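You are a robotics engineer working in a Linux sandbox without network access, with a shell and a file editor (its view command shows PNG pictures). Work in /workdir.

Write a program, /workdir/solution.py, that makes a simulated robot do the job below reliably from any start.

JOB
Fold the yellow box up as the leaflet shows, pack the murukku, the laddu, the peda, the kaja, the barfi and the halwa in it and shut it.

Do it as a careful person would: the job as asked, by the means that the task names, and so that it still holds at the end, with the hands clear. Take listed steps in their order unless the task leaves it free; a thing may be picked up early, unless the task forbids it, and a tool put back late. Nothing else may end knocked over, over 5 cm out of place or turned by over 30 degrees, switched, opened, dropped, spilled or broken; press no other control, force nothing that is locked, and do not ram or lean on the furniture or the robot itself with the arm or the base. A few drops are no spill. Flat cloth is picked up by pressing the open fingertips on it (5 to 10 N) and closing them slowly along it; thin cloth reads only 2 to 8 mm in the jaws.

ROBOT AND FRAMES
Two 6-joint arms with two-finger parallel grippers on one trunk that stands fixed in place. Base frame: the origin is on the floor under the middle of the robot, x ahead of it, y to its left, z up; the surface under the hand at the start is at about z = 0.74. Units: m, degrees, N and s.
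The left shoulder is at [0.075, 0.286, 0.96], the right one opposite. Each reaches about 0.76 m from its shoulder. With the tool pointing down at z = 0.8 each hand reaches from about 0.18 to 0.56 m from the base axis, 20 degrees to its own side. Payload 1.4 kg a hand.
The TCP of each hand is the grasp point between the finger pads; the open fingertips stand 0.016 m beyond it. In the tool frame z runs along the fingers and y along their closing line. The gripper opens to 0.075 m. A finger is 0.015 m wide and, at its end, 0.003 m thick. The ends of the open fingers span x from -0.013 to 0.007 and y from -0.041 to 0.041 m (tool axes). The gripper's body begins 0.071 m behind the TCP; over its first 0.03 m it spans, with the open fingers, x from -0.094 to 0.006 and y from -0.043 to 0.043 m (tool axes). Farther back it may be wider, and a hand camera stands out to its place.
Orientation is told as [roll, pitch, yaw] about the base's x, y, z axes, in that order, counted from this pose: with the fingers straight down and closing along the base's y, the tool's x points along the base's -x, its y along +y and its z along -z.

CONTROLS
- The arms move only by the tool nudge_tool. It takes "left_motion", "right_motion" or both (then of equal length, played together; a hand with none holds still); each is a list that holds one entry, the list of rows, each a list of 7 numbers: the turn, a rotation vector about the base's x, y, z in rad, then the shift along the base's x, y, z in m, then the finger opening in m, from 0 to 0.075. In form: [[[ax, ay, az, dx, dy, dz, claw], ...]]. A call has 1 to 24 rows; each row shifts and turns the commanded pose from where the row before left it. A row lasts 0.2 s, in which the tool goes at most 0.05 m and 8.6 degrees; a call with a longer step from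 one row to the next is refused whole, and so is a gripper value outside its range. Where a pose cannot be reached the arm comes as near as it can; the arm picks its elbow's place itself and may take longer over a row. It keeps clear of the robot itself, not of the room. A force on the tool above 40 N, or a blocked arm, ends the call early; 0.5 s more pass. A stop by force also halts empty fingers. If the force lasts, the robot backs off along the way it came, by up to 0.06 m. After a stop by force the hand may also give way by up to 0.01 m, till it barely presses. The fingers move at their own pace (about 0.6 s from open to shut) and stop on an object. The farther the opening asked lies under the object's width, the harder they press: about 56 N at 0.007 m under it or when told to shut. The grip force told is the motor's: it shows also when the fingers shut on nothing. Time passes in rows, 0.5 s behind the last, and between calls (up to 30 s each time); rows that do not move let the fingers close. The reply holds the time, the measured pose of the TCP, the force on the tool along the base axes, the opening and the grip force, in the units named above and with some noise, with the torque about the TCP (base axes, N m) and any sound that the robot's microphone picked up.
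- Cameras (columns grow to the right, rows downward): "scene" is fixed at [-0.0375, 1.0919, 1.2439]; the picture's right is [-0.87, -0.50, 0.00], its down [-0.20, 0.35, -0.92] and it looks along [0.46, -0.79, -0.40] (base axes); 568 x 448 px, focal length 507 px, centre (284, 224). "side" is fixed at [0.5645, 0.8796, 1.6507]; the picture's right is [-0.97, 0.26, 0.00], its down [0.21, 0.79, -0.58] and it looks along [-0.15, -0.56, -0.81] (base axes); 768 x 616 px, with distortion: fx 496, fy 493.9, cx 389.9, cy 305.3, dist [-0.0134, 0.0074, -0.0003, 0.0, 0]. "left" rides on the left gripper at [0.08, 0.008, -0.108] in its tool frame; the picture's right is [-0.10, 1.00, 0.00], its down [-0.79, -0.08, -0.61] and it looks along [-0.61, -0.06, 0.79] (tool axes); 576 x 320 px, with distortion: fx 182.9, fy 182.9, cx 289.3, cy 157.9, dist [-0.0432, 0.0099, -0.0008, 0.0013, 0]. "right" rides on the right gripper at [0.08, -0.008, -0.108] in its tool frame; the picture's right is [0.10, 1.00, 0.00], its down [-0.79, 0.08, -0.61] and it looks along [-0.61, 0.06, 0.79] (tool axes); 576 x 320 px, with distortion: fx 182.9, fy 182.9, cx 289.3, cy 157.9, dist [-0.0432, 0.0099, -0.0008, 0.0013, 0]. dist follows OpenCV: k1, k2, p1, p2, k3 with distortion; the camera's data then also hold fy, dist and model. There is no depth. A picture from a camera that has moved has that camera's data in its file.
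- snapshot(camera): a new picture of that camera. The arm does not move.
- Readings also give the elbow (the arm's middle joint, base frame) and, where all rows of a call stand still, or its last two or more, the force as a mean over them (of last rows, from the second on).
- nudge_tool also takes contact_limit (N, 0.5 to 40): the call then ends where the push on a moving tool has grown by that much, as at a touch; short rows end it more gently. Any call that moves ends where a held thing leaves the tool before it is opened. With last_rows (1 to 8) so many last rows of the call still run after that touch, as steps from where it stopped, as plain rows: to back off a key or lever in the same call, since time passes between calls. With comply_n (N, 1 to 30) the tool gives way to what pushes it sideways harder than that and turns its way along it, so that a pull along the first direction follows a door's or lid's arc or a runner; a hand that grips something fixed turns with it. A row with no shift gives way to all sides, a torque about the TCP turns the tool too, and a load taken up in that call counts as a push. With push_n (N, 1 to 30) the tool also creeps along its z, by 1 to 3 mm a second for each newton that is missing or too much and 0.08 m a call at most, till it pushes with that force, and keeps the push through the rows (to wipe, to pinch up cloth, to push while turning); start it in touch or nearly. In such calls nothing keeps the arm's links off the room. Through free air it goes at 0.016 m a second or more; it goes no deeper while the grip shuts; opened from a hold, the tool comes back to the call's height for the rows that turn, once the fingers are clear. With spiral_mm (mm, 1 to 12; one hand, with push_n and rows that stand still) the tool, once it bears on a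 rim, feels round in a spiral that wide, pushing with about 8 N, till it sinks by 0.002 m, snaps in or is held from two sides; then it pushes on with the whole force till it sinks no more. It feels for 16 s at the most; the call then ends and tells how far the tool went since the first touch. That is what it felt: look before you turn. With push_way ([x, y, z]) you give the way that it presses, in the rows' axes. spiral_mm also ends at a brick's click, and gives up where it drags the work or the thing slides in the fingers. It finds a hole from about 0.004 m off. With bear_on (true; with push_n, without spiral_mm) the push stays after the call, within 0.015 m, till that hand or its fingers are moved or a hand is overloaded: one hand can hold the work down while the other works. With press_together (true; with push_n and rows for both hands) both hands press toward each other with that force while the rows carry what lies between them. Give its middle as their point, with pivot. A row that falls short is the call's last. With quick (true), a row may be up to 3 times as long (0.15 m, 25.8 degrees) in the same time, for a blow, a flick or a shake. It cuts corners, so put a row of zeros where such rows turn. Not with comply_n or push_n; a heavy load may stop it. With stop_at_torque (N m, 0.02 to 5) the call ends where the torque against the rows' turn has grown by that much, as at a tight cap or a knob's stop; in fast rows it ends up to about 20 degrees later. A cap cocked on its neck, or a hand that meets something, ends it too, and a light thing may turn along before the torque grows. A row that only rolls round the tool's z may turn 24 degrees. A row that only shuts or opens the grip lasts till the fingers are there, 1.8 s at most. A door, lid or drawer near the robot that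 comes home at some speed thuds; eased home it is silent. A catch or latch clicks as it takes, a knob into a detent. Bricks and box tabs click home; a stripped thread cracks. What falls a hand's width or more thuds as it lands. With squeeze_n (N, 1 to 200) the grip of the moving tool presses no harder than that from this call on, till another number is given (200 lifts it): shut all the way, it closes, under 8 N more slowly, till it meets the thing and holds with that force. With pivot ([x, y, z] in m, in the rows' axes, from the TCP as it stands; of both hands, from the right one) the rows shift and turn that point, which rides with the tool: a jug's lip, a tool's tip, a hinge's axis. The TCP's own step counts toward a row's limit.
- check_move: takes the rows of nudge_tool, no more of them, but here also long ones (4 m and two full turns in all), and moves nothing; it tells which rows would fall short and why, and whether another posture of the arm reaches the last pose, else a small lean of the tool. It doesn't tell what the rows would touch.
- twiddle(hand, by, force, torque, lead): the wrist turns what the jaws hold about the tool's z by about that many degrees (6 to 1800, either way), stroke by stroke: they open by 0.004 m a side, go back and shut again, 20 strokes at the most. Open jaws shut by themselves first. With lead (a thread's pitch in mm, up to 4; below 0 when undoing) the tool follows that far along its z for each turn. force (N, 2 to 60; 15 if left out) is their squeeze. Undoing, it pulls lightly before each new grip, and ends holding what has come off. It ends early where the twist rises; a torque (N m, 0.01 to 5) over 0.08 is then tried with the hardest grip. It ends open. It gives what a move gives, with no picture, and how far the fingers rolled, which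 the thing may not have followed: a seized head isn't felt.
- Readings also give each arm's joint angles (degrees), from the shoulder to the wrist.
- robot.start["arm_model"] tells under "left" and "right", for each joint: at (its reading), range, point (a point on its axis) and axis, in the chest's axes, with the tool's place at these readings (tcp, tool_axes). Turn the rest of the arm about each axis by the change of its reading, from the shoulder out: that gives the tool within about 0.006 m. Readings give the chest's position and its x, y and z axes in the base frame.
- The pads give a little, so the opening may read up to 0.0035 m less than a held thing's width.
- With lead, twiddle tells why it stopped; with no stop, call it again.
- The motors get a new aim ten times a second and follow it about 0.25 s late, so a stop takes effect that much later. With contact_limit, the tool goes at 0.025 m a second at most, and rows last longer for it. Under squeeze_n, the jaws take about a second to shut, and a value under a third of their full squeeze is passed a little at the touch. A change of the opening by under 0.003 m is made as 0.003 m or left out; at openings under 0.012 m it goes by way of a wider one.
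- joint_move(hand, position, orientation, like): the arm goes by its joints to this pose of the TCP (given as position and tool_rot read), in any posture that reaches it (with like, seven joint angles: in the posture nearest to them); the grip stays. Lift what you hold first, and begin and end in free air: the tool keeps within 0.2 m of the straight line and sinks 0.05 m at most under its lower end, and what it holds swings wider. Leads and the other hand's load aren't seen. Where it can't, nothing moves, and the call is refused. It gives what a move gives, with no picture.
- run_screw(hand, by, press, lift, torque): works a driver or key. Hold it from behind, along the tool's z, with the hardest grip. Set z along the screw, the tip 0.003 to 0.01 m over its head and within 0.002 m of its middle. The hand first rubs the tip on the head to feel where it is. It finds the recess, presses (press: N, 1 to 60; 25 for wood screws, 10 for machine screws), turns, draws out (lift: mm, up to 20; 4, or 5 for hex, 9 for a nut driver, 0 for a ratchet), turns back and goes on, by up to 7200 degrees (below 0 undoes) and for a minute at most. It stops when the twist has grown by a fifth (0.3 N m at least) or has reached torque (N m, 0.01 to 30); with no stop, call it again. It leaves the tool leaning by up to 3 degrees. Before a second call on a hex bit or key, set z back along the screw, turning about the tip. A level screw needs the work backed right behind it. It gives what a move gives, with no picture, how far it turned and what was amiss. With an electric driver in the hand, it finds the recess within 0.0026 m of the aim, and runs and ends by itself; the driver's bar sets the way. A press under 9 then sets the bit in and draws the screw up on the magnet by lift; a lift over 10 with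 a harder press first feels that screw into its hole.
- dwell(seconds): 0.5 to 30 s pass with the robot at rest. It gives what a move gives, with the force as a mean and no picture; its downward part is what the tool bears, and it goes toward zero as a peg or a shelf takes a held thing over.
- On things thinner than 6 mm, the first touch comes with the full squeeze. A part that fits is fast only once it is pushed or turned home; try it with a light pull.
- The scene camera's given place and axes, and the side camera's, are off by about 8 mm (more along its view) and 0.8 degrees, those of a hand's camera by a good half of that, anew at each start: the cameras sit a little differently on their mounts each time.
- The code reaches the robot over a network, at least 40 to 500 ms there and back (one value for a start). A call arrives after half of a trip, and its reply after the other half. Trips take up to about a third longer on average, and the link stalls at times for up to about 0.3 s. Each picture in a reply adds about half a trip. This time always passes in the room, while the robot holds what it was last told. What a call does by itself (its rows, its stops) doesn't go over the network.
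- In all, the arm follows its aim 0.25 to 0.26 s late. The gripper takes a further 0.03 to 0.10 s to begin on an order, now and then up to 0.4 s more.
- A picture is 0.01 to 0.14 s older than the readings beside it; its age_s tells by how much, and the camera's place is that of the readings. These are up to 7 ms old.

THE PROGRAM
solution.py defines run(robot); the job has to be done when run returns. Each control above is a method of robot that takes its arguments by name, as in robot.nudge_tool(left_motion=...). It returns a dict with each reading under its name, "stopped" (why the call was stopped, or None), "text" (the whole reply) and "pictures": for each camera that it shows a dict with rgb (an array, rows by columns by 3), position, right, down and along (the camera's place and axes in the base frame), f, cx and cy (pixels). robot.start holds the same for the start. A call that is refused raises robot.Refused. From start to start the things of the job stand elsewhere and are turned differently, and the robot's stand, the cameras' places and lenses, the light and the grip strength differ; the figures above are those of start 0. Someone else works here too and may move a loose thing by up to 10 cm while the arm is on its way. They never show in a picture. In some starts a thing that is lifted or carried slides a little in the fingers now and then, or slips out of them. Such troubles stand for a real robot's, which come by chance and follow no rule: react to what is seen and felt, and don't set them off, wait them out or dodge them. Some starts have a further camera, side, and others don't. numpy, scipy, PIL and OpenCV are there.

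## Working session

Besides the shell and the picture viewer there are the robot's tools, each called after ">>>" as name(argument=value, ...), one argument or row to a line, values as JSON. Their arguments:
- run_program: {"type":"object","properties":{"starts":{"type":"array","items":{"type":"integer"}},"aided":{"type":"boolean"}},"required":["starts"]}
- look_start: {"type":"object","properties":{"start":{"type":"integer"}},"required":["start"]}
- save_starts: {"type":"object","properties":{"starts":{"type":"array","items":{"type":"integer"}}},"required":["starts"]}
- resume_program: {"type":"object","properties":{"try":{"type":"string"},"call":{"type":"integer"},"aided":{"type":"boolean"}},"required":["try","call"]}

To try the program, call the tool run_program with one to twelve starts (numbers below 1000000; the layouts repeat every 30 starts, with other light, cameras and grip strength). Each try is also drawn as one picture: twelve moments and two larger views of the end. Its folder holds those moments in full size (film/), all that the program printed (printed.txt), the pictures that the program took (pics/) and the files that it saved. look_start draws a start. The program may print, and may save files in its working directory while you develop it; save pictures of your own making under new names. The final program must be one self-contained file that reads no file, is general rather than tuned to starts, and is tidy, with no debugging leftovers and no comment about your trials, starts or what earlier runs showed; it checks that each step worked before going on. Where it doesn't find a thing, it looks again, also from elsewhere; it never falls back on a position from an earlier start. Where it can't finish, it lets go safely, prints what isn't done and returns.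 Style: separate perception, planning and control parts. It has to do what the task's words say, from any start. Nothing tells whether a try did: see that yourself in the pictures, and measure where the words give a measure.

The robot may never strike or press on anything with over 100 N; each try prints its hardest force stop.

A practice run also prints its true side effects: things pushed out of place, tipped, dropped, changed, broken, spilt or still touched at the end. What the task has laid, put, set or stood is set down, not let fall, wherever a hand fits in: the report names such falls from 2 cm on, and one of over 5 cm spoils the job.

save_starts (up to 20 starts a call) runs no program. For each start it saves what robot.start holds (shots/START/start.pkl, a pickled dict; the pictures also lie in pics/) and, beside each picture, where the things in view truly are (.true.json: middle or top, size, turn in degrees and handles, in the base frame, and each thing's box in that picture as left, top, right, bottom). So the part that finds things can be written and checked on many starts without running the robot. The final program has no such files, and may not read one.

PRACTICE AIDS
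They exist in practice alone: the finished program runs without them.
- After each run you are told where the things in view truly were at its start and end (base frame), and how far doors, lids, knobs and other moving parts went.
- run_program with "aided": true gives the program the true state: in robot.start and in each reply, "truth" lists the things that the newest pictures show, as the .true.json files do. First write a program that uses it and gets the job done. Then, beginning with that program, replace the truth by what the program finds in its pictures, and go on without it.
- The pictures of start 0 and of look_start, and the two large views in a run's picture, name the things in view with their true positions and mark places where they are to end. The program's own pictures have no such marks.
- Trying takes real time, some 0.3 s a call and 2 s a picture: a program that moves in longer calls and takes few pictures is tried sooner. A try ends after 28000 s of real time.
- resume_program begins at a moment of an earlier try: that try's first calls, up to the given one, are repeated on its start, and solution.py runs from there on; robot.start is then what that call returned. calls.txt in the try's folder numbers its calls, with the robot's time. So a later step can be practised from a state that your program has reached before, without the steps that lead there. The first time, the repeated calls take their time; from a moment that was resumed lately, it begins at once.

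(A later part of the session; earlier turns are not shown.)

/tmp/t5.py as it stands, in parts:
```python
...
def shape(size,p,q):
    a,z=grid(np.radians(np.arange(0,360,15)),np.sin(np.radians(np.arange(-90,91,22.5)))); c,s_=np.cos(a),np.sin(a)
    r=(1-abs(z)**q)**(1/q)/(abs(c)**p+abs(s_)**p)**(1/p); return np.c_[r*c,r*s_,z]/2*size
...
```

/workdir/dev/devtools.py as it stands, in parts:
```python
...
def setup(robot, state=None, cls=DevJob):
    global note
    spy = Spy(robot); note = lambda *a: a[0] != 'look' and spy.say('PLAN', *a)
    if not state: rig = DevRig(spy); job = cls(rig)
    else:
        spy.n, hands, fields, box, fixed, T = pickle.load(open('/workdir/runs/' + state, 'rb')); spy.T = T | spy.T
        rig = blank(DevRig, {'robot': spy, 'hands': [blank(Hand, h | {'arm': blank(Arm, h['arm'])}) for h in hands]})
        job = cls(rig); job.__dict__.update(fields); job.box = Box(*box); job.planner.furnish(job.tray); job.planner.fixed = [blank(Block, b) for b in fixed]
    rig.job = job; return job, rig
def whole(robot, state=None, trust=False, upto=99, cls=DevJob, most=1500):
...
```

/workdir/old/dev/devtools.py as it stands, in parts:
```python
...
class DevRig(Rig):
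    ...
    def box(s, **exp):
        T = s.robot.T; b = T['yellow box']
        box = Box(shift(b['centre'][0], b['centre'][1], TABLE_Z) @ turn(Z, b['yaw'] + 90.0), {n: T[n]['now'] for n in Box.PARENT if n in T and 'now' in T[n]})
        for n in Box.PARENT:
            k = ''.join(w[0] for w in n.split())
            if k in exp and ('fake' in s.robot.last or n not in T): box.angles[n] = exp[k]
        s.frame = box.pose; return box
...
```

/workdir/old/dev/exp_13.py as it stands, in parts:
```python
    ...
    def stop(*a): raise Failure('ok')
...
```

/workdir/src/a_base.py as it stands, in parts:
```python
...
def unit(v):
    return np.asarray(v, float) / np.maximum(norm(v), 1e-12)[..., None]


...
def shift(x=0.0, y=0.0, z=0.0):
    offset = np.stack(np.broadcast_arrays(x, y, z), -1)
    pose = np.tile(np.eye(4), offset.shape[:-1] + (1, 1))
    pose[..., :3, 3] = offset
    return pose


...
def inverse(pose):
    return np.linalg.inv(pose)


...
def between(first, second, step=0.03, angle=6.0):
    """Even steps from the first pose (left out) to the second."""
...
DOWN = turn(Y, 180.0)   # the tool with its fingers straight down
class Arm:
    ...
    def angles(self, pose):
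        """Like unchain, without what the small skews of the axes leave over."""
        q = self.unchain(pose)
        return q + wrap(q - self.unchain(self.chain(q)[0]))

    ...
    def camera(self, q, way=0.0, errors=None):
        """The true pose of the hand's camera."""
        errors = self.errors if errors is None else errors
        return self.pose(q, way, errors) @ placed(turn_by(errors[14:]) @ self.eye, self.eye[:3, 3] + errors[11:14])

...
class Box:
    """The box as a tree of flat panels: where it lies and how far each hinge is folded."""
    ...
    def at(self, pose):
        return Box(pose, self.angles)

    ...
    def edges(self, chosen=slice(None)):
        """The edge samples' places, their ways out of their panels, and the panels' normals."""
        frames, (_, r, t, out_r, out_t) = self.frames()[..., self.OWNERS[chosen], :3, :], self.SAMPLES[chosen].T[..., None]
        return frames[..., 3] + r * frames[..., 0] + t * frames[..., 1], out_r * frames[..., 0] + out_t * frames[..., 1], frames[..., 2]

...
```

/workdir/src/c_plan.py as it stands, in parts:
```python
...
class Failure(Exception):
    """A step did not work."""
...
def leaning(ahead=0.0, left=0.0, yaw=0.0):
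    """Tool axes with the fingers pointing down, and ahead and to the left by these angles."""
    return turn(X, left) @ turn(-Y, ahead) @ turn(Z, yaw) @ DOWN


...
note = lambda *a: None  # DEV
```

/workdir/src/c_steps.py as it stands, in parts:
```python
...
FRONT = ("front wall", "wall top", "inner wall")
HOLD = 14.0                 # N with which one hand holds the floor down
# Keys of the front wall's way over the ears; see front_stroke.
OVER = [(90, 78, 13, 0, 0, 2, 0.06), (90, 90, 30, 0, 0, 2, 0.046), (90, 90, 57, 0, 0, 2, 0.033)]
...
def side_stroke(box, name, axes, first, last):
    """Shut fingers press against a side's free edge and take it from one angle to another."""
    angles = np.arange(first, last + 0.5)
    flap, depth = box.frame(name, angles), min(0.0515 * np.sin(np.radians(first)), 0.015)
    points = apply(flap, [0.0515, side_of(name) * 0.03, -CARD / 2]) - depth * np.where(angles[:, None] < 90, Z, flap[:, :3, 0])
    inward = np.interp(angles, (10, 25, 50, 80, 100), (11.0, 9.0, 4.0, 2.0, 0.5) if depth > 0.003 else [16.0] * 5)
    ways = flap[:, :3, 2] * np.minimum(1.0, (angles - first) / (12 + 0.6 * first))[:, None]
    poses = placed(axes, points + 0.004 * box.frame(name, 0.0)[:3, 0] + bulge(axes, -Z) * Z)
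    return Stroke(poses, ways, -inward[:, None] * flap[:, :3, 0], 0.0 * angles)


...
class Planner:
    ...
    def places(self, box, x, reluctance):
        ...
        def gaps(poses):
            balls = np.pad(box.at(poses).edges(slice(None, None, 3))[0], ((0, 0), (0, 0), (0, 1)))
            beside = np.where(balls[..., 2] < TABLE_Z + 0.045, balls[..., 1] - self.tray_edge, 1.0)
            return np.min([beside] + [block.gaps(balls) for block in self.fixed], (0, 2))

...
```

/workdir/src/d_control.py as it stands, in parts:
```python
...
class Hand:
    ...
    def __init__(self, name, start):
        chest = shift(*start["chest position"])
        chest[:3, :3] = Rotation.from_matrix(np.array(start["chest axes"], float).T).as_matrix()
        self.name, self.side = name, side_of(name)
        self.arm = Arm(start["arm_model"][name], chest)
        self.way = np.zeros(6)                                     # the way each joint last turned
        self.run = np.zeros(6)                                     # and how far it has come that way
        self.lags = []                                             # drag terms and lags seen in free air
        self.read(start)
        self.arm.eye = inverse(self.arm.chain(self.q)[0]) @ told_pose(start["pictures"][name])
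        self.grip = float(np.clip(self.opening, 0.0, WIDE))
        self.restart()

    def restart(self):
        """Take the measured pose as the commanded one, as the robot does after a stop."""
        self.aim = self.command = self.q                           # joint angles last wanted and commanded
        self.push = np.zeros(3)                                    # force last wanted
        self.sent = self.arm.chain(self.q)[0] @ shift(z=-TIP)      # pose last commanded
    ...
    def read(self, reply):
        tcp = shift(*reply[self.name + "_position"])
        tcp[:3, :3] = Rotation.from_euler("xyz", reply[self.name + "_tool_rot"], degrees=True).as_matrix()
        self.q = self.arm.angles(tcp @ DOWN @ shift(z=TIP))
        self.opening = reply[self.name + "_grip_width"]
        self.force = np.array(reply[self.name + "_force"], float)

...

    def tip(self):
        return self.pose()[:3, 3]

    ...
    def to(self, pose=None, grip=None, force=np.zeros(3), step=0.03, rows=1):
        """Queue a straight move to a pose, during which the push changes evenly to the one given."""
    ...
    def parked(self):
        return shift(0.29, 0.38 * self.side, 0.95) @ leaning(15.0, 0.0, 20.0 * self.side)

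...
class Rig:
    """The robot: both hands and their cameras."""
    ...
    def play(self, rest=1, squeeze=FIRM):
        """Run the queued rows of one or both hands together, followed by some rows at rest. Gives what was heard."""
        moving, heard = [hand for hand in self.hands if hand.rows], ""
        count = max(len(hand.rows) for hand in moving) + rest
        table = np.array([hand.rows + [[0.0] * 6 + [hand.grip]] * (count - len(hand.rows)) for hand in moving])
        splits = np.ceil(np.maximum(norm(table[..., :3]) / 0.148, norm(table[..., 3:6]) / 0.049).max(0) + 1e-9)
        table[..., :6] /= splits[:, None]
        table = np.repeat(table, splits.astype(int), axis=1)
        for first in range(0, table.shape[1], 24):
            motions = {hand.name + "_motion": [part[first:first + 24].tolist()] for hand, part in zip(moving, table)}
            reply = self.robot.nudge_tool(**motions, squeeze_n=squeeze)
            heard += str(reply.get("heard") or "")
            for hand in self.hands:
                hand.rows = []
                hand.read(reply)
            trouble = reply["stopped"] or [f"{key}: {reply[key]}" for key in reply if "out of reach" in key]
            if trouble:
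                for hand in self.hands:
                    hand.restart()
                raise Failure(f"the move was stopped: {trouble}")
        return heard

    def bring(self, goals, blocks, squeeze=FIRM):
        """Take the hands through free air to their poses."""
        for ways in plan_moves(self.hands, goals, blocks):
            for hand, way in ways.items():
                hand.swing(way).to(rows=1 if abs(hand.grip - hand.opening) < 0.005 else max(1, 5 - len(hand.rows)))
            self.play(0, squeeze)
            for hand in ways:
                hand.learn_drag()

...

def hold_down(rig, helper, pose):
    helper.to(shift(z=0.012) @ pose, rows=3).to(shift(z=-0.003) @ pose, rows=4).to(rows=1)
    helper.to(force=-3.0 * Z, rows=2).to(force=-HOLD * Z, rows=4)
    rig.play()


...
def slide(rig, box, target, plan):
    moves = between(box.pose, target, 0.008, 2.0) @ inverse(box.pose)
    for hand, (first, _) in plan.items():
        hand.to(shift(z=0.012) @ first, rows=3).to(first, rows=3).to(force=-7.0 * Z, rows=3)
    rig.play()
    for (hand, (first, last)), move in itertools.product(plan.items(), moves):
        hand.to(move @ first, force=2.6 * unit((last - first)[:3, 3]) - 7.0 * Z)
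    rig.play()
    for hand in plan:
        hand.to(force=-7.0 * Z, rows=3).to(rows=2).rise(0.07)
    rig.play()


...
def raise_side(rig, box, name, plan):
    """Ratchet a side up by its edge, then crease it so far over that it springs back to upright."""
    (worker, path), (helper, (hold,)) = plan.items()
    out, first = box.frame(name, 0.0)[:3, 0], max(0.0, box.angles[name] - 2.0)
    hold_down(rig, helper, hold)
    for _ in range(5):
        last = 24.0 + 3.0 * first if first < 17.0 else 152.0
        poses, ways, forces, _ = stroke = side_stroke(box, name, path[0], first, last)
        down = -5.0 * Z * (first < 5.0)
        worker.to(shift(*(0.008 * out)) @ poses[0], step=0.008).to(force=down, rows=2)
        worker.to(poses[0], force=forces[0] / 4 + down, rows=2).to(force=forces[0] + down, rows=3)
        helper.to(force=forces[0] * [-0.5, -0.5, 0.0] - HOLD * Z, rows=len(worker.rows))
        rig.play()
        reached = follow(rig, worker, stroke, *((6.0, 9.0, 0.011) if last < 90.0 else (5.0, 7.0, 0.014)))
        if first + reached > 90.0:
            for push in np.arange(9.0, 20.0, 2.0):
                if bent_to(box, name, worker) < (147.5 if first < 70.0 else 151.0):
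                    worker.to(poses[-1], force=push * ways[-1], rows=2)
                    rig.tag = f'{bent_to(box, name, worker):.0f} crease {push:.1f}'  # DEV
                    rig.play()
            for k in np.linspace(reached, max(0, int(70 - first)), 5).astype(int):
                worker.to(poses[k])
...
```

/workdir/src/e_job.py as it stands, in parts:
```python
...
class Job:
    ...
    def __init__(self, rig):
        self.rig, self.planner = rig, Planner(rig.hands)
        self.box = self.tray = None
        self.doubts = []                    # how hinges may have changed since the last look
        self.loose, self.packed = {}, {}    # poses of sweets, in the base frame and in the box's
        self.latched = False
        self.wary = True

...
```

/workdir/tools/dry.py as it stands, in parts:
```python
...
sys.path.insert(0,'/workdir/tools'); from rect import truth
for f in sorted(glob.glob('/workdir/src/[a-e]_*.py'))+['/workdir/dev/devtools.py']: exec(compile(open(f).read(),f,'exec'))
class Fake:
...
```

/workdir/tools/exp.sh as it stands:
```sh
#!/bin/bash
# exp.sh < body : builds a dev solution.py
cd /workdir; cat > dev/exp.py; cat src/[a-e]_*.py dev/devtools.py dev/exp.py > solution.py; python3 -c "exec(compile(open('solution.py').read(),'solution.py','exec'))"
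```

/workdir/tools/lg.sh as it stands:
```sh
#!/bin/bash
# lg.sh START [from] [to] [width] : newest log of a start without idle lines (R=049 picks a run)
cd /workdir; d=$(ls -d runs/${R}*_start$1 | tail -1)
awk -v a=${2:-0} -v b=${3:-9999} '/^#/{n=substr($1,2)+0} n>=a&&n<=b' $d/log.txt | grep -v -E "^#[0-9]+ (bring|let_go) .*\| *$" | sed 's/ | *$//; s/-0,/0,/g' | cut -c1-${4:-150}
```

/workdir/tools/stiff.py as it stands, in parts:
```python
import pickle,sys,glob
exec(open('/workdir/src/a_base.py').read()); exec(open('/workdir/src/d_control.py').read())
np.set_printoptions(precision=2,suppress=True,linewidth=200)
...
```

```bash
cd /workdir && cat > tools/rep.py <<'E'
def rep(f,a,b,n=1):
    f='/workdir/src/'+f if '/' not in f else '/workdir/'+f
    s=open(f).read(); assert s.count(a)>=1,('missing',a[:60]); assert n==0 or s.count(a)==n,('count',s.count(a),a[:60]); open(f,'w').write(s.replace(a,b))
A,B,C,S,D,J='a_base.py','b_see.py','c_plan.py','c_steps.py','d_control.py','e_job.py'
E
python3 - <<'E'
exec(open('/workdir/tools/rep.py').read())
rep(D,'''        self.lags = []                                             # drag terms and lags seen in free air
''','''        self.lags = []                                             # drag terms and lags seen in free air
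        self.touches = [0.0]                                       # by how much the fingertips stood lower than thought
''')
rep(D,'''        self.restart()

    def restart(self):
        """Take the measured pose as the commanded one, as the robot does after a stop."""
''','''        self.restart()

    def restart(self):
        """Take the measured pose as the commanded one, as the robot does after a stop."""
        self.adrift = True
''')
rep(D,'''        self.opening = reply[self.name + "_grip_width"]
''','''        self.opening, self.joints = reply[self.name + "_grip_width"], reply[self.name + "_joint angles"]
''')
rep(D,'''    def tip(self):
''','''    def learn_height(self, pose):
        """While the fingertips stand on something, at this pose's height, correct the height of the arm but not of its camera."""
        before = np.median(self.touches)
        self.touches += [np.clip(before + self.tip()[2] - pose[2, 3], -0.006, 0.006)] * 2
        self.arm.errors = self.arm.errors - (np.median(self.touches) - before) * np.isin(np.arange(17), (8, 13))
        note('touch', self.name[0], round(self.touches[-1] * 1000, 1), 'tilt', round(np.degrees(np.arccos(-pose[2, 2]))))  # DEV

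    def tip(self):
''')
rep(D,'''            trouble = reply["stopped"] or [f"{key}: {reply[key]}" for key in reply if "out of reach" in key]
            if trouble:
                for hand in self.hands:
                    hand.restart()
                raise Failure(f"the move was stopped: {trouble}")
''','''            short = [key for key in reply if "out of reach" in key]
            if reply["stopped"] or short:
                settled = self.robot.dwell(seconds=1.0)
                for hand in self.hands:
                    hand.read(settled)
                    if reply["stopped"] or hand.name in str(short) or first + 24 < table.shape[1]:
                        hand.restart()
                raise Failure(f"the move was stopped: {reply['stopped'] or reply[short[0]]}")
''')
rep(D,'''        """Take the hands through free air to their poses."""
''','''        """Take the hands through free air to their poses."""
        for hand in self.hands:
            if hand.adrift:
                self.anchor(hand)
''')
rep(D,'''    def bring(self,''','''    def anchor(self, hand):
        """Rows are steps from the commanded pose, so after a stop that pose has to be set anew."""
        orientation = Rotation.from_matrix((hand.sent @ DOWN)[:3, :3]).as_euler("xyz", degrees=True)
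        with contextlib.suppress(self.robot.Refused):
            reply = self.robot.joint_move(hand=hand.name, position=hand.sent[:3, 3].tolist(), orientation=orientation.tolist(), like=hand.joints)
            note('anchor', hand.name, reply['text'][:100].replace('\\n', ' '))  # DEV
            hand.read(reply)
            hand.adrift = bool(reply["stopped"])

    def bring(self,''')
rep(D,'''def hold_down(rig, helper, pose):
    helper.to(shift(z=0.012) @ pose, rows=3).to(shift(z=-0.003) @ pose, rows=4).to(rows=1)
    helper.to(force=-3.0 * Z, rows=2).to(force=-HOLD * Z, rows=4)
    rig.play()
''','''def stand(rig, poses):
    """Set shut fingers down on the card or the table."""
    for hand, pose in poses.items():
        hand.to(shift(z=0.012) @ pose, rows=3).to(pose, rows=4).to(force=-7.0 * Z, rows=4)
    rig.play()
    for hand, pose in poses.items():
        hand.learn_height(pose)


def hold_down(rig, helper, pose):
    stand(rig, {helper: pose})
    helper.to(pose, force=-HOLD * Z, rows=3)
''')
rep(D,'''    moves = between(box.pose, target, 0.008, 2.0) @ inverse(box.pose)
    for hand, (first, _) in plan.items():
        hand.to(shift(z=0.012) @ first, rows=3).to(first, rows=3).to(force=-7.0 * Z, rows=3)
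    rig.play()
    for (hand, (first, last)), move in itertools.product(plan.items(), moves):
        hand.to(move @ first, force=2.6 * unit((last - first)[:3, 3]) - 7.0 * Z)
    rig.play()
''','''    stand(rig, {hand: first for hand, (first, _) in plan.items()})
    for (hand, (first, last)), move in itertools.product(plan.items(), between(box.pose, target, 0.008, 2.0) @ inverse(box.pose)):
        hand.to(move @ first, force=2.6 * unit((last - first)[:3, 3]) - 7.0 * Z)
    for _ in range(4):
        rig.play()
        short = {hand: (last[:3, 3] - hand.tip()) * [1, 1, 0] for hand, (_, last) in plan.items()}
        if max(map(norm, short.values())) < 0.005:
            break
        for hand in plan:
            hand.to(force=hand.push + 150.0 * short[hand], rows=3)
    else:
        rig.play()
''')
rep(D,'''        down = -5.0 * Z * (first < 5.0)
        worker.to(shift(*(0.008 * out)) @ poses[0], step=0.008).to(force=down, rows=2)
        worker.to(poses[0], force=forces[0] / 4 + down, rows=2).to(force=forces[0] + down, rows=3)
        helper.to(force=forces[0] * [-0.5, -0.5, 0.0] - HOLD * Z, rows=len(worker.rows))
        rig.play()
''','''        down = -4.0 * Z * (first < 5.0)
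        if first < 5.0:
            stand(rig, {worker: shift(*(0.008 * out)) @ poses[0]})
        else:
            worker.to(shift(*(0.008 * out)) @ poses[0], step=0.008)
            rig.play()
        worker.to(poses[0], force=forces[0] / 4 + down, rows=2).to(force=forces[0] + down, rows=4)
        helper.to(force=-PIN * Z, rows=2).to(force=forces[0] * [-0.7, -0.7, 0.0] - PIN * Z, rows=4)
        rig.play()
''')
rep(S,'''HOLD = 14.0                 # N with which one hand holds the floor down
''','''HOLD, PIN = 15.0, 18.0      # N with which one hand holds the floor down, and against a hard push
''')
rep(S,'[16.0] * 5','[12.0] * 5')
rep(S,'''            balls = np.pad(box.at(poses).edges(slice(None, None, 3))[0], ((0, 0), (0, 0), (0, 1)))
''','''            shape = Box(poses, box.angles if box.angles["left side"] > 60.0 else {})
            balls = np.pad(shape.edges(slice(None, None, 3))[0], ((0, 0), (0, 0), (0, 1)))
''')
rep(J,'        self.latched = False\n','')
E
tools/exp.sh <<'E'
def run(robot):
    job, rig = setup(robot); job.frame=np.eye(4)
    print([k for k in robot.start if k!='pictures'])
    L,R=rig.hands
    for k in range(3):
        rig.bring({h: shift(0.32, 0.08 + 0.16 * h.side, 0.96) @ leaning(5.0, 0.0, 10) for h in rig.hands}, [])
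        rig.bring({h: h.parked() for h in rig.hands}, [])
        if k==0:
            for h in rig.hands: h.sent=shift(.01,.01,.01)@h.sent; h.adrift=True
        if k==1:
            for h in rig.hands: h.restart()
E
```

```text
(no output)
```

>>> run_program(
  starts=[9],
  aided=true,
)

```text
start 9: the program ran to its end; ended at 25 s after 13 calls; force stops 0; side effects: none; picture: runs/050_start9/film.png
truly, at the start (base frame, m): yellow box middle [0.363, 0.128, 0.741], turned -82.0 degrees; murukku middle [0.351, -0.092, 0.753], turned -106.0 degrees; yellow box inside top [0.364, 0.128, 0.743], turned -82.0 degrees; laddu middle [0.349, -0.181, 0.761], turned -99.0 degrees; peda middle [0.437, -0.093, 0.753], turned -92.0 degrees; kaja middle [0.435, -0.183, 0.753], turned -85.0 degrees; barfi middle [0.523, -0.095, 0.753], turned -78.0 degrees; halwa middle [0.521, -0.185, 0.754], turned -71.0 degrees; yellow box right front ear middle [0.267, -0.008, 0.741], turned to -0.0 degrees (shut 90.0, open 0.0); yellow box front wall middle [0.251, 0.113, 0.741], turned to -0.0 degrees (shut 90.0, open 0.0); yellow box wall top middle [0.223, 0.109, 0.741], turned to -0.0 degrees (shut 90.0, open 0.0); yellow box inner wall middle [0.195, 0.105, 0.741], turned to -0.0 degrees (shut 90.0, open 0.0); yellow box right side middle [0.379, 0.006, 0.741], turned to 0.0 degrees (shut 90.0, open 0.0); pink tray middle [0.436, -0.138, 0.747], turned -91.0 degrees; dishcloth middle [0.356, -0.447, 0.759], its own corners [[0.314, -0.424, 0.741], [0.311, -0.503, 0.747], [0.453, -0.494, 0.742], [0.5, -0.372, 0.741]], 27% lying open; yellow box left front ear middle [0.235, 0.234, 0.741], turned to -0.0 degrees (shut 90.0, open 0.0)
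truly, at the end (base frame, m): yellow box middle [0.363, 0.128, 0.741], turned -82.0 degrees; murukku middle [0.351, -0.092, 0.753], turned -106.0 degrees; yellow box inside top [0.364, 0.128, 0.743], turned -82.0 degrees; laddu middle [0.349, -0.181, 0.761], turned -99.0 degrees; peda middle [0.437, -0.093, 0.753], turned -92.0 degrees; kaja middle [0.435, -0.183, 0.753], turned -85.0 degrees; barfi middle [0.523, -0.095, 0.753], turned -78.0 degrees; halwa middle [0.521, -0.185, 0.754], turned -71.0 degrees; dishcloth middle [0.356, -0.447, 0.759], its own corners [[0.314, -0.424, 0.741], [0.311, -0.503, 0.747], [0.453, -0.494, 0.742], [0.5, -0.372, 0.741]], 27% lying open; yellow box left side middle [0.347, 0.249, 0.741], turned to 0.0 degrees (shut 90.0, open 0.0); yellow box left front ear middle [0.235, 0.234, 0.741], turned to -0.0 degrees (shut 90.0, open 0.0); yellow box left back ear middle [0.457, 0.263, 0.741], turned to 0.0 degrees (shut 90.0, open 0.0); yellow box front wall middle [0.251, 0.113, 0.741], turned to -0.0 degrees (shut 90.0, open 0.0); yellow box wall top middle [0.223, 0.109, 0.741], turned to -0.0 degrees (shut 90.0, open 0.0); pink tray middle [0.436, -0.138, 0.747], turned -91.0 degrees; yellow box inner wall middle [0.195, 0.105, 0.741], turned to -0.0 degrees (shut 90.0, open 0.0)
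truly, parts that move: yellow box right front ear turns from 90 (shut) to 0 (open) degrees: -0 at the start, -0 to -0 on the way, -0 at the end; yellow box front wall turns from 90 (shut) to 0 (open) degrees: -0 at the start, -0 to -0 on the way, -0 at the end; yellow box wall top turns from 90 (shut) to 0 (open) degrees: -0 at the start, -0 to -0 on the way, -0 at the end; yellow box inner wall turns from 90 (shut) to 0 (open) degrees: -0 at the start, -0 to -0 on the way, -0 at the end; yellow box right side turns from 90 (shut) to 0 (open) degrees: 0 at the start, 0 to 0 on the way, 0 at the end; yellow box left front ear turns from 90 (shut) to 0 (open) degrees: -0 at the start, -0 to -0 on the way, -0 at the end; yellow box left side turns from 90 (shut) to 0 (open) degrees: 0 at the start, 0 to 0 on the way, 0 at the end; yellow box left back ear turns from 90 (shut) to 0 (open) degrees: 0 at the start, 0 to 0 on the way, 0 at the end
['stopped', 'text', 't', 'left_position', 'left_tool_rot', 'left_force', 'left_moment', 'left_grip_width', 'left_grasp_force', 'left_joint angles', 'left_elbow', 'right_position', 'right_tool_rot', 'right_force', 'right_moment', 'right_grip_width', 'right_grasp_force', 'right_joint angles', 'right_elbow', 'chest position', 'chest axes', 'truth', 'arm_model']
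```

```bash
cd /workdir && cat runs/050_start9/log.txt | cut -c1-160; cat runs/050_start9/calls.txt
```

```text
PLAN anchor left t: 0.9 left_position: [0.2702, 0.0409, 0.9527] left_tool_rot: [-0.1, -0.8, -0.9] left_force: [0.0, -
PLAN anchor right t: 1.8 left_position: [0.2702, 0.0409, 0.9527] left_tool_rot: [-0.1, -0.8, -0.9] left_force: [0.2, 0
#3 bring l 320,240,960 e 0,1,-1 F 2,0,0 g75 | 363,128,8 
#4 bring r 320,-80,960 e -1,2,1 F -2,-2,-2 g75 |  
#5 bring l 290,380,950 e 1,-1,1 F 2,1,0 g75 r 290,-380,950 e 1,-2,0 F 1,-1,2 g75 |  
PLAN anchor left t: 10.0 left_position: [0.2966, 0.3889, 0.9726] left_tool_rot: [-4.9, -15.4, 20.5] left_force: [-0.3
PLAN anchor right t: 11.0 left_position: [0.2968, 0.3892, 0.9728] left_tool_rot: [-5.0, -15.5, 20.3] left_force: [-1.7
#8 bring l 320,240,960 e 1,0,0 F -2,1,-1 g75 r 320,-80,960 e 2,1,-3 F -2,-1,-1 g75 |  
#9 bring l 290,380,950 e -1,1,-1 F 3,0,0 g75 r 290,-380,950 e 1,2,1 F 2,-1,0 g75 |  
PLAN anchor left t: 17.9 left_position: [0.2859, 0.3818, 0.9639] left_tool_rot: [-5.0, -14.4, 20.7] left_force: [0.3,
PLAN anchor right t: 18.9 left_position: [0.2859, 0.3818, 0.9639] left_tool_rot: [-5.0, -14.4, 20.7] left_force: [0.7,
#12 bring l 320,240,960 e -2,0,0 F -2,1,-0 g75 r 320,-80,960 e 0,3,1 F -2,-2,-1 g75 |  
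#13 bring l 290,380,950 e 1,0,-1 F 1,0,1 g75 r 290,-380,950 e 1,2,0 F 2,-1,1 g75 |  
1 0.9 s joint_move
2 1.8 s joint_move
3 4.1 s nudge_tool
4 6.0 s nudge_tool
5 9.0 s nudge_tool
6 10.0 s joint_move
7 11.0 s joint_move
8 14.1 s nudge_tool
9 16.9 s nudge_tool
10 17.9 s joint_move
11 18.9 s joint_move
12 21.8 s nudge_tool
13 24.7 s nudge_tool
```

```bash
cd /workdir
tools/exp.sh <<'E'
def run(robot): whole(robot, most=600)
E
```

```text
(no output)
```

>>> run_program(
  starts=[9,1,3,0],
  aided=true,
)

```text
start 9: the program ran to its end; ended at 685 s after 345 calls; force stops 0; side effects: none; picture: runs/051_start9/film.png
truly, at the start (base frame, m): yellow box middle [0.363, 0.128, 0.741], turned -82.0 degrees; murukku middle [0.351, -0.092, 0.753], turned -106.0 degrees; yellow box inside top [0.364, 0.128, 0.743], turned -82.0 degrees; laddu middle [0.349, -0.181, 0.761], turned -99.0 degrees; peda middle [0.437, -0.093, 0.753], turned -92.0 degrees; kaja middle [0.435, -0.183, 0.753], turned -85.0 degrees; barfi middle [0.523, -0.095, 0.753], turned -78.0 degrees; halwa middle [0.521, -0.185, 0.754], turned -71.0 degrees; yellow box right front ear middle [0.267, -0.008, 0.741], turned to -0.0 degrees (shut 90.0, open 0.0); yellow box front wall middle [0.251, 0.113, 0.741], turned to -0.0 degrees (shut 90.0, open 0.0); yellow box wall top middle [0.223, 0.109, 0.741], turned to -0.0 degrees (shut 90.0, open 0.0); yellow box inner wall middle [0.195, 0.105, 0.741], turned to -0.0 degrees (shut 90.0, open 0.0); yellow box right side middle [0.379, 0.006, 0.741], turned to 0.0 degrees (shut 90.0, open 0.0); pink tray middle [0.436, -0.138, 0.747], turned -91.0 degrees; dishcloth middle [0.356, -0.447, 0.759], its own corners [[0.314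, -0.424, 0.741], [0.311, -0.503, 0.747], [0.453, -0.494, 0.742], [0.5, -0.372, 0.741]], 27% lying open; yellow box left front ear middle [0.235, 0.234, 0.741], turned to -0.0 degrees (shut 90.0, open 0.0)
truly, at the end (base frame, m): yellow box middle [0.443, 0.129, 0.742], turned -92.0 degrees; murukku middle [0.351, -0.092, 0.753], turned -106.0 degrees; yellow box inside top [0.444, 0.129, 0.743], turned -92.0 degrees; laddu middle [0.349, -0.181, 0.761], turned -99.0 degrees; peda middle [0.437, -0.093, 0.753], turned -92.0 degrees; kaja middle [0.435, -0.183, 0.753], turned -85.0 degrees; barfi middle [0.523, -0.095, 0.753], turned -78.0 degrees; halwa middle [0.521, -0.185, 0.754], turned -71.0 degrees; yellow box right side middle [0.44, 0.032, 0.767], turned to 89.9 degrees (shut 90.0, open 0.0); yellow box right back ear middle [0.522, 0.058, 0.767], turned to 93.5 degrees (shut 90.0, open 0.0); yellow box inner wall middle [0.314, 0.132, 0.81], turned to 1.4 degrees (shut 90.0, open 0.0); yellow box wall top middle [0.321, 0.132, 0.783], turned to 27.6 degrees (shut 90.0, open 0.0); yellow box right front ear middle [0.356, 0.064, 0.767], turned to 86.9 degrees (shut 90.0, open 0.0); yellow box back wall middle [0.555, 0.126, 0.742], turned to -0.0 degrees (shut 90.0, open 0.0); yellow box front wall middle [0.339, 0.132, 0.761], turned to 47.7 degrees (shut 90.0, open 0.0); yellow box left front ear middle [0.359, 0.199, 0.768], turned to 85.7 degrees (shut 90.0, open 0.0)
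truly, parts that move: yellow box right front ear turns from 90 (shut) to 0 (open) degrees: -0 at the start, -56.7 to 143.3 on the way, 86.9 at the end; yellow box front wall turns from 90 (shut) to 0 (open) degrees: -0 at the start, -0 to 91.5 on the way, 47.7 at the end; yellow box wall top turns from 90 (shut) to 0 (open) degrees: -0 at the start, -0 to 50.9 on the way, 27.6 at the end; yellow box inner wall turns from 90 (shut) to 0 (open) degrees: -0 at the start, -0 to 14.6 on the way, 1.4 at the end; yellow box right side turns from 90 (shut) to 0 (open) degrees: 0 at the start, 0 to 155.2 on the way, 89.9 at the end; yellow box left front ear turns from 90 (shut) to 0 (open) degrees: -0 at the start, -37.5 to 159.8 on the way, 85.7 at the end; yellow box left side turns from 90 (shut) to 0 (open) degrees: 0 at the start, 0 to 149.5 on the way, 88.5 at the end; yellow box left back ear turns from 90 (shut) to 0 (open) degrees: 0 at the start, -37.4 to 162.4 on the way, 87.6 at the end
Trying again: the move was stopped: row 4 (row 4: the arm would meet the other arm; short by 0.006 m and 2.0 degrees)
CRASH roll the front wall over

start 1: the program ran to its end; ended at 340 s after 190 calls; force stops 0; side effects: none; picture: runs/051_start1/film.png
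truly, at the start (base frame, m): yellow box middle [0.296, 0.237, 0.741], turned -68.0 degrees; murukku middle [0.344, 0.005, 0.753], turned -105.0 degrees; yellow box inside top [0.298, 0.238, 0.743], turned -68.0 degrees; laddu middle [0.344, -0.085, 0.761], turned -98.0 degrees; peda middle [0.43, 0.005, 0.753], turned -91.0 degrees; kaja middle [0.43, -0.085, 0.753], turned -84.0 degrees; barfi middle [0.516, 0.005, 0.753], turned -77.0 degrees; halwa middle [0.516, -0.085, 0.754], turned -70.0 degrees; yellow box right side middle [0.341, 0.123, 0.741], turned to 0.0 degrees (shut 90.0, open 0.0); yellow box right back ear middle [0.445, 0.165, 0.741], turned to 0.0 degrees (shut 90.0, open 0.0); yellow box back wall middle [0.401, 0.278, 0.741], turned to -0.0 degrees (shut 90.0, open 0.0); yellow box right front ear middle [0.237, 0.082, 0.741], turned to -0.0 degrees (shut 90.0, open 0.0); yellow box front wall middle [0.192, 0.196, 0.741], turned to -0.0 degrees (shut 90.0, open 0.0); yellow box wall top middle [0.165, 0.185, 0.741], turned to -0.0 degrees (shut 90.0, open 0.0); yellow box right lid wing middle [0.545, 0.215, 0.741], turned to 0.0 degrees (shut 90.0, open 0.0); dishcloth middle [0.356, -0.347, 0.759], its own corners [[0.314, -0.324, 0.741], [0.311, -0.403, 0.747], [0.453, -0.394, 0.742], [0.5, -0.272, 0.741]], 27% lying open
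truly, at the end (base frame, m): yellow box middle [0.369, 0.239, 0.742], turned -89.0 degrees; murukku middle [0.343, 0.018, 0.753], turned -108.0 degrees; yellow box inside top [0.371, 0.239, 0.743], turned -89.0 degrees; laddu middle [0.338, -0.072, 0.761], turned -101.0 degrees; peda middle [0.428, 0.013, 0.753], turned -94.0 degrees; kaja middle [0.424, -0.077, 0.753], turned -87.0 degrees; barfi middle [0.514, 0.009, 0.753], turned -80.0 degrees; halwa middle [0.51, -0.081, 0.754], turned -73.0 degrees; dishcloth middle [0.356, -0.347, 0.759], its own corners [[0.314, -0.324, 0.741], [0.311, -0.403, 0.747], [0.453, -0.394, 0.742], [0.5, -0.272, 0.741]], 27% lying open; yellow box left front ear middle [0.255, 0.359, 0.742], turned to 0.0 degrees (shut 90.0, open 0.0); yellow box left side middle [0.367, 0.361, 0.742], turned to 0.0 degrees (shut 90.0, open 0.0); yellow box front wall middle [0.257, 0.237, 0.742], turned to 0.0 degrees (shut 90.0, open 0.0); yellow box wall top middle [0.228, 0.236, 0.742], turned to -0.0 degrees (shut 90.0, open 0.0); yellow box inner wall middle [0.2, 0.236, 0.742], turned to -0.0 degrees (shut 90.0, open 0.0); yellow box left back ear middle [0.479, 0.362, 0.742], turned to 0.1 degrees (shut 90.0, open 0.0); yellow box back wall middle [0.482, 0.24, 0.742], turned to -0.0 degrees (shut 90.0, open 0.0)
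truly, parts that move: yellow box right side turns from 90 (shut) to 0 (open) degrees: 0 at the start, 0 to 1.1 on the way, 1.1 at the end; yellow box right back ear turns from 90 (shut) to 0 (open) degrees: 0 at the start, 0 to 0.1 on the way, 0.1 at the end; yellow box back wall turns from 90 (shut) to 0 (open) degrees: -0 at the start, -0 to -0 on the way, -0 at the end; yellow box right front ear turns from 90 (shut) to 0 (open) degrees: -0 at the start, -0 to -0 on the way, 0 at the end; yellow box front wall turns from 90 (shut) to 0 (open) degrees: -0 at the start, -0 to -0 on the way, 0 at the end; yellow box wall top turns from 90 (shut) to 0 (open) degrees: -0 at the start, -0 to -0 on the way, -0 at the end; yellow box right lid wing turns from 90 (shut) to 0 (open) degrees: 0 at the start, 0 to 0 on the way, 0 at the end; yellow box left side turns from 90 (shut) to 0 (open) degrees: 0 at the start, 0 to 0.3 on the way, 0 at the end
GAVE UP raise the right side it did not work, though tried again and again

start 3: the program ran to its end; ended at 708 s after 359 calls; force stops 0; side effects: none; picture: runs/051_start3/film.png
truly, at the start (base frame, m): yellow box middle [0.392, 0.19, 0.741], turned -76.0 degrees; murukku middle [0.463, -0.043, 0.753], turned -106.0 degrees; yellow box inside top [0.394, 0.191, 0.743], turned -76.0 degrees; laddu middle [0.461, -0.133, 0.761], turned -99.0 degrees; peda middle [0.549, -0.045, 0.753], turned -92.0 degrees; kaja middle [0.547, -0.135, 0.753], turned -85.0 degrees; barfi middle [0.635, -0.047, 0.753], turned -78.0 degrees; halwa middle [0.633, -0.137, 0.754], turned -71.0 degrees; yellow box front wall middle [0.283, 0.163, 0.741], turned to -0.0 degrees (shut 90.0, open 0.0); yellow box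 wall top middle [0.255, 0.156, 0.741], turned to -0.0 degrees (shut 90.0, open 0.0); yellow box right front ear middle [0.313, 0.044, 0.741], turned to -0.0 degrees (shut 90.0, open 0.0); yellow box inner wall middle [0.228, 0.149, 0.741], turned to -0.0 degrees (shut 90.0, open 0.0); yellow box right side middle [0.422, 0.072, 0.741], turned to 0.0 degrees (shut 90.0, open 0.0); yellow box left front ear middle [0.253, 0.281, 0.741], turned to -0.0 degrees (shut 90.0, open 0.0); yellow box left side middle [0.362, 0.309, 0.741], turned to 0.0 degrees (shut 90.0, open 0.0); yellow box back wall middle [0.501, 0.218, 0.741], turned to -0.0 degrees (shut 90.0, open 0.0)
truly, at the end (base frame, m): yellow box middle [0.442, 0.175, 0.742], turned -91.0 degrees; murukku middle [0.463, -0.043, 0.753], turned -106.0 degrees; yellow box inside top [0.443, 0.175, 0.743], turned -91.0 degrees; laddu middle [0.461, -0.133, 0.761], turned -99.0 degrees; peda middle [0.549, -0.045, 0.753], turned -92.0 degrees; kaja middle [0.547, -0.135, 0.753], turned -85.0 degrees; barfi middle [0.635, -0.047, 0.753], turned -78.0 degrees; halwa middle [0.633, -0.137, 0.754], turned -71.0 degrees; yellow box right side middle [0.44, 0.079, 0.767], turned to 90.2 degrees (shut 90.0, open 0.0); yellow box inner wall middle [0.287, 0.179, 0.788], turned to 1.3 degrees (shut 90.0, open 0.0); yellow box right back ear middle [0.522, 0.106, 0.767], turned to 92.3 degrees (shut 90.0, open 0.0); yellow box wall top middle [0.31, 0.178, 0.772], turned to 1.3 degrees (shut 90.0, open 0.0); yellow box right front ear middle [0.355, 0.11, 0.767], turned to 85.9 degrees (shut 90.0, open 0.0); yellow box back wall middle [0.554, 0.173, 0.741], turned to -0.0 degrees (shut 90.0, open 0.0); yellow box left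 back ear middle [0.527, 0.243, 0.769], turned to 88.8 degrees (shut 90.0, open 0.0); yellow box front wall middle [0.334, 0.178, 0.756], turned to 33.4 degrees (shut 90.0, open 0.0)
truly, parts that move: yellow box front wall turns from 90 (shut) to 0 (open) degrees: -0 at the start, -0 to 65.8 on the way, 33.4 at the end; yellow box wall top turns from 90 (shut) to 0 (open) degrees: -0 at the start, -0.4 to 7.2 on the way, 1.3 at the end; yellow box right front ear turns from 90 (shut) to 0 (open) degrees: -0 at the start, -65.7 to 158.3 on the way, 85.9 at the end; yellow box inner wall turns from 90 (shut) to 0 (open) degrees: -0 at the start, -0.3 to 6.6 on the way, 1.3 at the end; yellow box right side turns from 90 (shut) to 0 (open) degrees: 0 at the start, 0 to 157.9 on the way, 90.2 at the end; yellow box left front ear turns from 90 (shut) to 0 (open) degrees: -0 at the start, -25.3 to 159.7 on the way, 83.3 at the end; yellow box left side turns from 90 (shut) to 0 (open) degrees: 0 at the start, 0 to 145.8 on the way, 85.9 at the end; yellow box back wall turns from 90 (shut) to 0 (open) degrees: -0 at the start, -0 to 0.2 on the way, -0 at the end
CRASH roll the front wall over

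start 0: the program ran to its end; ended at 364 s after 175 calls; force stops 0; side effects: none; picture: runs/051_start0/film.png
truly, at the start (base frame, m): yellow box middle [0.322, 0.145, 0.741], turned -96.0 degrees; murukku middle [0.346, -0.096, 0.753], turned -106.0 degrees; yellow box inside top [0.323, 0.144, 0.743], turned -96.0 degrees; laddu middle [0.344, -0.186, 0.761], turned -99.0 degrees; peda middle [0.432, -0.097, 0.753], turned -92.0 degrees; kaja middle [0.43, -0.187, 0.753], turned -85.0 degrees; barfi middle [0.518, -0.099, 0.753], turned -78.0 degrees; halwa middle [0.516, -0.189, 0.754], turned -71.0 degrees; yellow box right side middle [0.309, 0.023, 0.741], turned to 0.0 degrees (shut 90.0, open 0.0); pink tray middle [0.431, -0.142, 0.747], turned -91.0 degrees; yellow box right front ear middle [0.197, 0.035, 0.741], turned to -0.0 degrees (shut 90.0, open 0.0); yellow box front wall middle [0.21, 0.156, 0.741], turned to -0.0 degrees (shut 90.0, open 0.0); yellow box wall top middle [0.181, 0.159, 0.741], turned to -0.0 degrees (shut 90.0, open 0.0); yellow box inner wall middle [0.153, 0.162, 0.741], turned to -0.0 degrees (shut 90.0, open 0.0); yellow box right back ear middle [0.42, 0.012, 0.741], turned to 0.0 degrees (shut 90.0, open 0.0); dishcloth middle [0.356, -0.447, 0.759], its own corners [[0.314, -0.424, 0.741], [0.311, -0.503, 0.747], [0.453, -0.494, 0.742], [0.5, -0.372, 0.741]], 27% lying open
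truly, at the end (base frame, m): yellow box middle [0.371, 0.127, 0.742], turned -90.0 degrees; murukku middle [0.346, -0.096, 0.753], turned -106.0 degrees; yellow box inside top [0.373, 0.127, 0.743], turned -90.0 degrees; laddu middle [0.344, -0.186, 0.761], turned -99.0 degrees; peda middle [0.432, -0.097, 0.753], turned -92.0 degrees; kaja middle [0.43, -0.187, 0.753], turned -85.0 degrees; barfi middle [0.518, -0.099, 0.753], turned -78.0 degrees; halwa middle [0.516, -0.189, 0.754], turned -71.0 degrees; dishcloth middle [0.356, -0.447, 0.759], its own corners [[0.314, -0.424, 0.741], [0.311, -0.503, 0.747], [0.453, -0.494, 0.742], [0.5, -0.372, 0.741]], 27% lying open; yellow box left front ear middle [0.26, 0.25, 0.742], turned to 0.0 degrees (shut 90.0, open 0.0); yellow box left side middle [0.372, 0.249, 0.742], turned to 0.0 degrees (shut 90.0, open 0.0); yellow box left back ear middle [0.484, 0.248, 0.742], turned to 0.1 degrees (shut 90.0, open 0.0); yellow box front wall middle [0.259, 0.128, 0.742], turned to 0.0 degrees (shut 90.0, open 0.0); yellow box wall top middle [0.23, 0.128, 0.742], turned to -0.0 degrees (shut 90.0, open 0.0); yellow box inner wall middle [0.202, 0.128, 0.742], turned to -0.0 degrees (shut 90.0, open 0.0); pink tray middle [0.431, -0.142, 0.747], turned -91.0 degrees
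truly, parts that move: yellow box right side turns from 90 (shut) to 0 (open) degrees: 0 at the start, 0 to 0.2 on the way, 0 at the end; yellow box right front ear turns from 90 (shut) to 0 (open) degrees: -0 at the start, -0 to -0 on the way, 0 at the end; yellow box front wall turns from 90 (shut) to 0 (open) degrees: -0 at the start, -0 to -0 on the way, 0 at the end; yellow box wall top turns from 90 (shut) to 0 (open) degrees: -0 at the start, -0 to -0 on the way, -0 at the end; yellow box inner wall turns from 90 (shut) to 0 (open) degrees: -0 at the start, -0 to -0 on the way, -0 at the end; yellow box right back ear turns from 90 (shut) to 0 (open) degrees: 0 at the start, 0 to 0 on the way, 0 at the end; yellow box left side turns from 90 (shut) to 0 (open) degrees: 0 at the start, 0 to 0 on the way, 0 at the end; yellow box left front ear turns from 90 (shut) to 0 (open) degrees: -0 at the start, -0 to -0 on the way, 0 at the end
GAVE UP raise the right side it did not work, though tried again and again
```

```bash
cd /workdir; for s in 0 1; do echo == $s; R=051 tools/lg.sh $s 0 62 140 | tail -n +2; done
```

```text
== 0
PLAN anchor right t: 1.9 left_position: [0.2658, 0.0703, 1.0109] left_tool_rot: [-0.1, -0.3, -0.5] left_force: [0.3, -
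#3 bring l 320,240,960 e 0,2,0 F 2,0,0 | 322,145,-6 
PLAN survey 16 0.96 [0.5, 0.4]
LOOK box 317,144,-6 gauge -4.9,-0.7,0.4 tray 428,-142,0 0,0
#31 DONE find t=53 real=46 cpu=13
PLAN raise the right side r0:0.40 l56:0.96 gap 26
PLAN slide the box l0:1.00 r0:1.00 gap 110
#35 glance 149,144,0 true 0,0,0
#36 stand l 20,120,3 e -1,-2,2 F 1,0,8 r 20,-120,3 e -1,0,0 F 1,1,10
PLAN touch l 1.5 tilt 0
PLAN touch r -0.4 tilt 0
#37 slide l 57,110,3 e 2,-1,0 F -3,2,5 r 81,-129,3 e -1,-1,0 F -5,-1,6 | 364,130,-2 
#38 slide l 57,110,73 e 2,-1,0 F 0,0,-2 r 81,-129,73 e 0,1,1 F 0,0,0
#42 LOOK 290/298 359,130,-1 e 0,0,0 
PLAN raise the right side r2:-0.04 l55:0.96 gap 25
#46 glance 159,152,1 true 0,0,0
#47 stand l -30,25,5 e -2,2,0 F 0,-1,6
PLAN touch l 1.3 tilt 14
#48 stand l -30,25,5 e -2,1,0 F 0,-1,16 r -30,-160,1 e -1,-1,1 F 0,0,9
PLAN touch r 0.1 tilt 10
#49 raise_side l -30,25,5 e -3,1,0 F -1,9,15 r -30,-152,1 e -5,2,0 F 0,-12,-1 | 364,131,-2 
#50 13/24 t6.0 r -30,-151,13 e 9,94,53 F -1,1,0 | 365,126,-2 
#51 raise_side l -30,25,5 e -1,-3,-1 F 0,-3,10 r -30,-168,66 e 0,3,0 F 1,1,-1 | 365,125,-2 
#56 LOOK 289/300 360,125,-1 e -1,0,0 rs=0(+0) rfe=0(+0) rbe=-0(-0)
PLAN raise the right side r0:0.40 l56:0.96 gap 26
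PLAN slide the box l0:1.00 r0:1.00 gap 102
#60 glance 150,146,0 true -1,0,0
#61 stand l 20,120,3 e -1,-1,0 F 1,-1,9 r 20,-120,3 e -1,0,0 F -1,-1,9
PLAN touch l 1.5 tilt 0
PLAN touch r -0.1 tilt 0
#62 slide l 22,128,3 e 0,0,0 F -2,-3,6 r 28,-112,3 e -1,-1,0 F -4,-3,6 | 369,131,0 
== 1
PLAN anchor right t: 1.6 left_position: [0.3555, 0.1708, 0.9513] left_tool_rot: [-0.4, -0.2, -0.8] left_force: [-0.8, 
#3 bring l 320,240,960 e -1,-1,1 F 2,-1,0 r 320,-80,960 e 2,0,1 F -3,-2,-1 | 296,237,22 
#17 STOP bring the move was stopped: row 15 (row 15: the arm would meet the robot's body; short by 0.01 m and 0.0 degrees)
PLAN anchor left t: 27.1 left_position: [0.2023, 0.292, 0.9087] left_tool_rot: [-15.6, -16.7, 43.2] left_force: [0.5,
PLAN survey 14 0.93 [0.5, 0.51]
LOOK box 292,240,23 gauge -4.4,3.1,0.5 tray 430,-35,1 2,1
#31 DONE find t=42 real=40 cpu=11
PLAN raise the right side r5:0.20 l32:0.91 gap 39
PLAN slide the box l0:0.98 r1:0.96 gap 102
#34 glance 191,180,1 true 0,0,0
#35 stand l 20,120,3 e -1,0,4 F 1,-1,13 r 20,-120,5 e -2,0,-2 F 0,1,8
PLAN touch l 3.6 tilt 0
PLAN touch r -2.0 tilt 15
#36 slide l 132,75,3 e -7,3,0 F -3,2,5 r 40,-147,5 e 5,-3,0 F -4,0,7 | 353,235,10 
#37 slide l 132,75,3 e -8,3,0 F -5,3,6 r 40,-147,5 e 6,-5,0 F -3,-1,6
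#38 slide l 132,75,3 e 7,-2,0 F -3,1,5 r 40,-147,5 e 5,-3,0 F 0,-2,6 | 357,236,8 
#39 slide l 132,75,3 e 9,-2,0 F 0,2,5 r 40,-147,5 e 5,-3,0 F 3,-1,8 | 358,237,8 
#40 slide l 132,75,3 e 10,-2,-1 F 2,2,7 r 40,-147,5 e 4,-3,0 F 1,-2,8
#41 slide l 132,75,73 e 0,0,0 F -1,0,-2 r 40,-147,75 e 3,-3,1 F 0,-1,-1
#45 LOOK 285/299 353,240,9 e -1,0,0 
PLAN raise the right side r4:0.31 l203:0.93 gap 28
#49 glance 180,168,1 true -1,0,0
#50 stand l 0,25,5 e -2,2,-1 F 1,-2,6 | 357,237,8 
PLAN touch l 2.5 tilt 20
#51 stand l 0,25,5 e -2,2,0 F 1,0,14 r -30,-160,2 e 0,0,1 F 0,1,10
PLAN touch r -1.0 tilt 20
#52 raise_side l 0,25,5 e -2,1,-1 F 1,10,18 r -30,-152,2 e -6,4,0 F -1,-14,-1
#53 13/24 t6.0 r -30,-151,14 e -4,102,66 F 1,0,-1 | 356,229,8 
#54 raise_side l 0,25,5 e -7,-7,-1 F 0,-4,10 r -30,-168,80 e 1,3,3 F 0,-1,-1 | 355,228,8 
#55 let_go l 0,25,65 e -1,-5,2 F 0,0,-1 r -30,-168,120 e 0,1,2 F 1,-1,-1 | 356,228,8 
#59 LOOK 282/289 351,231,9 e -1,0,1 rs=0(+0) rfe=0(+0) rbe=-1(-1)
PLAN raise the right side r4:0.24 l30:0.91 gap 32
PLAN slide the box l0:1.00 r0:0.97 gap 115
```

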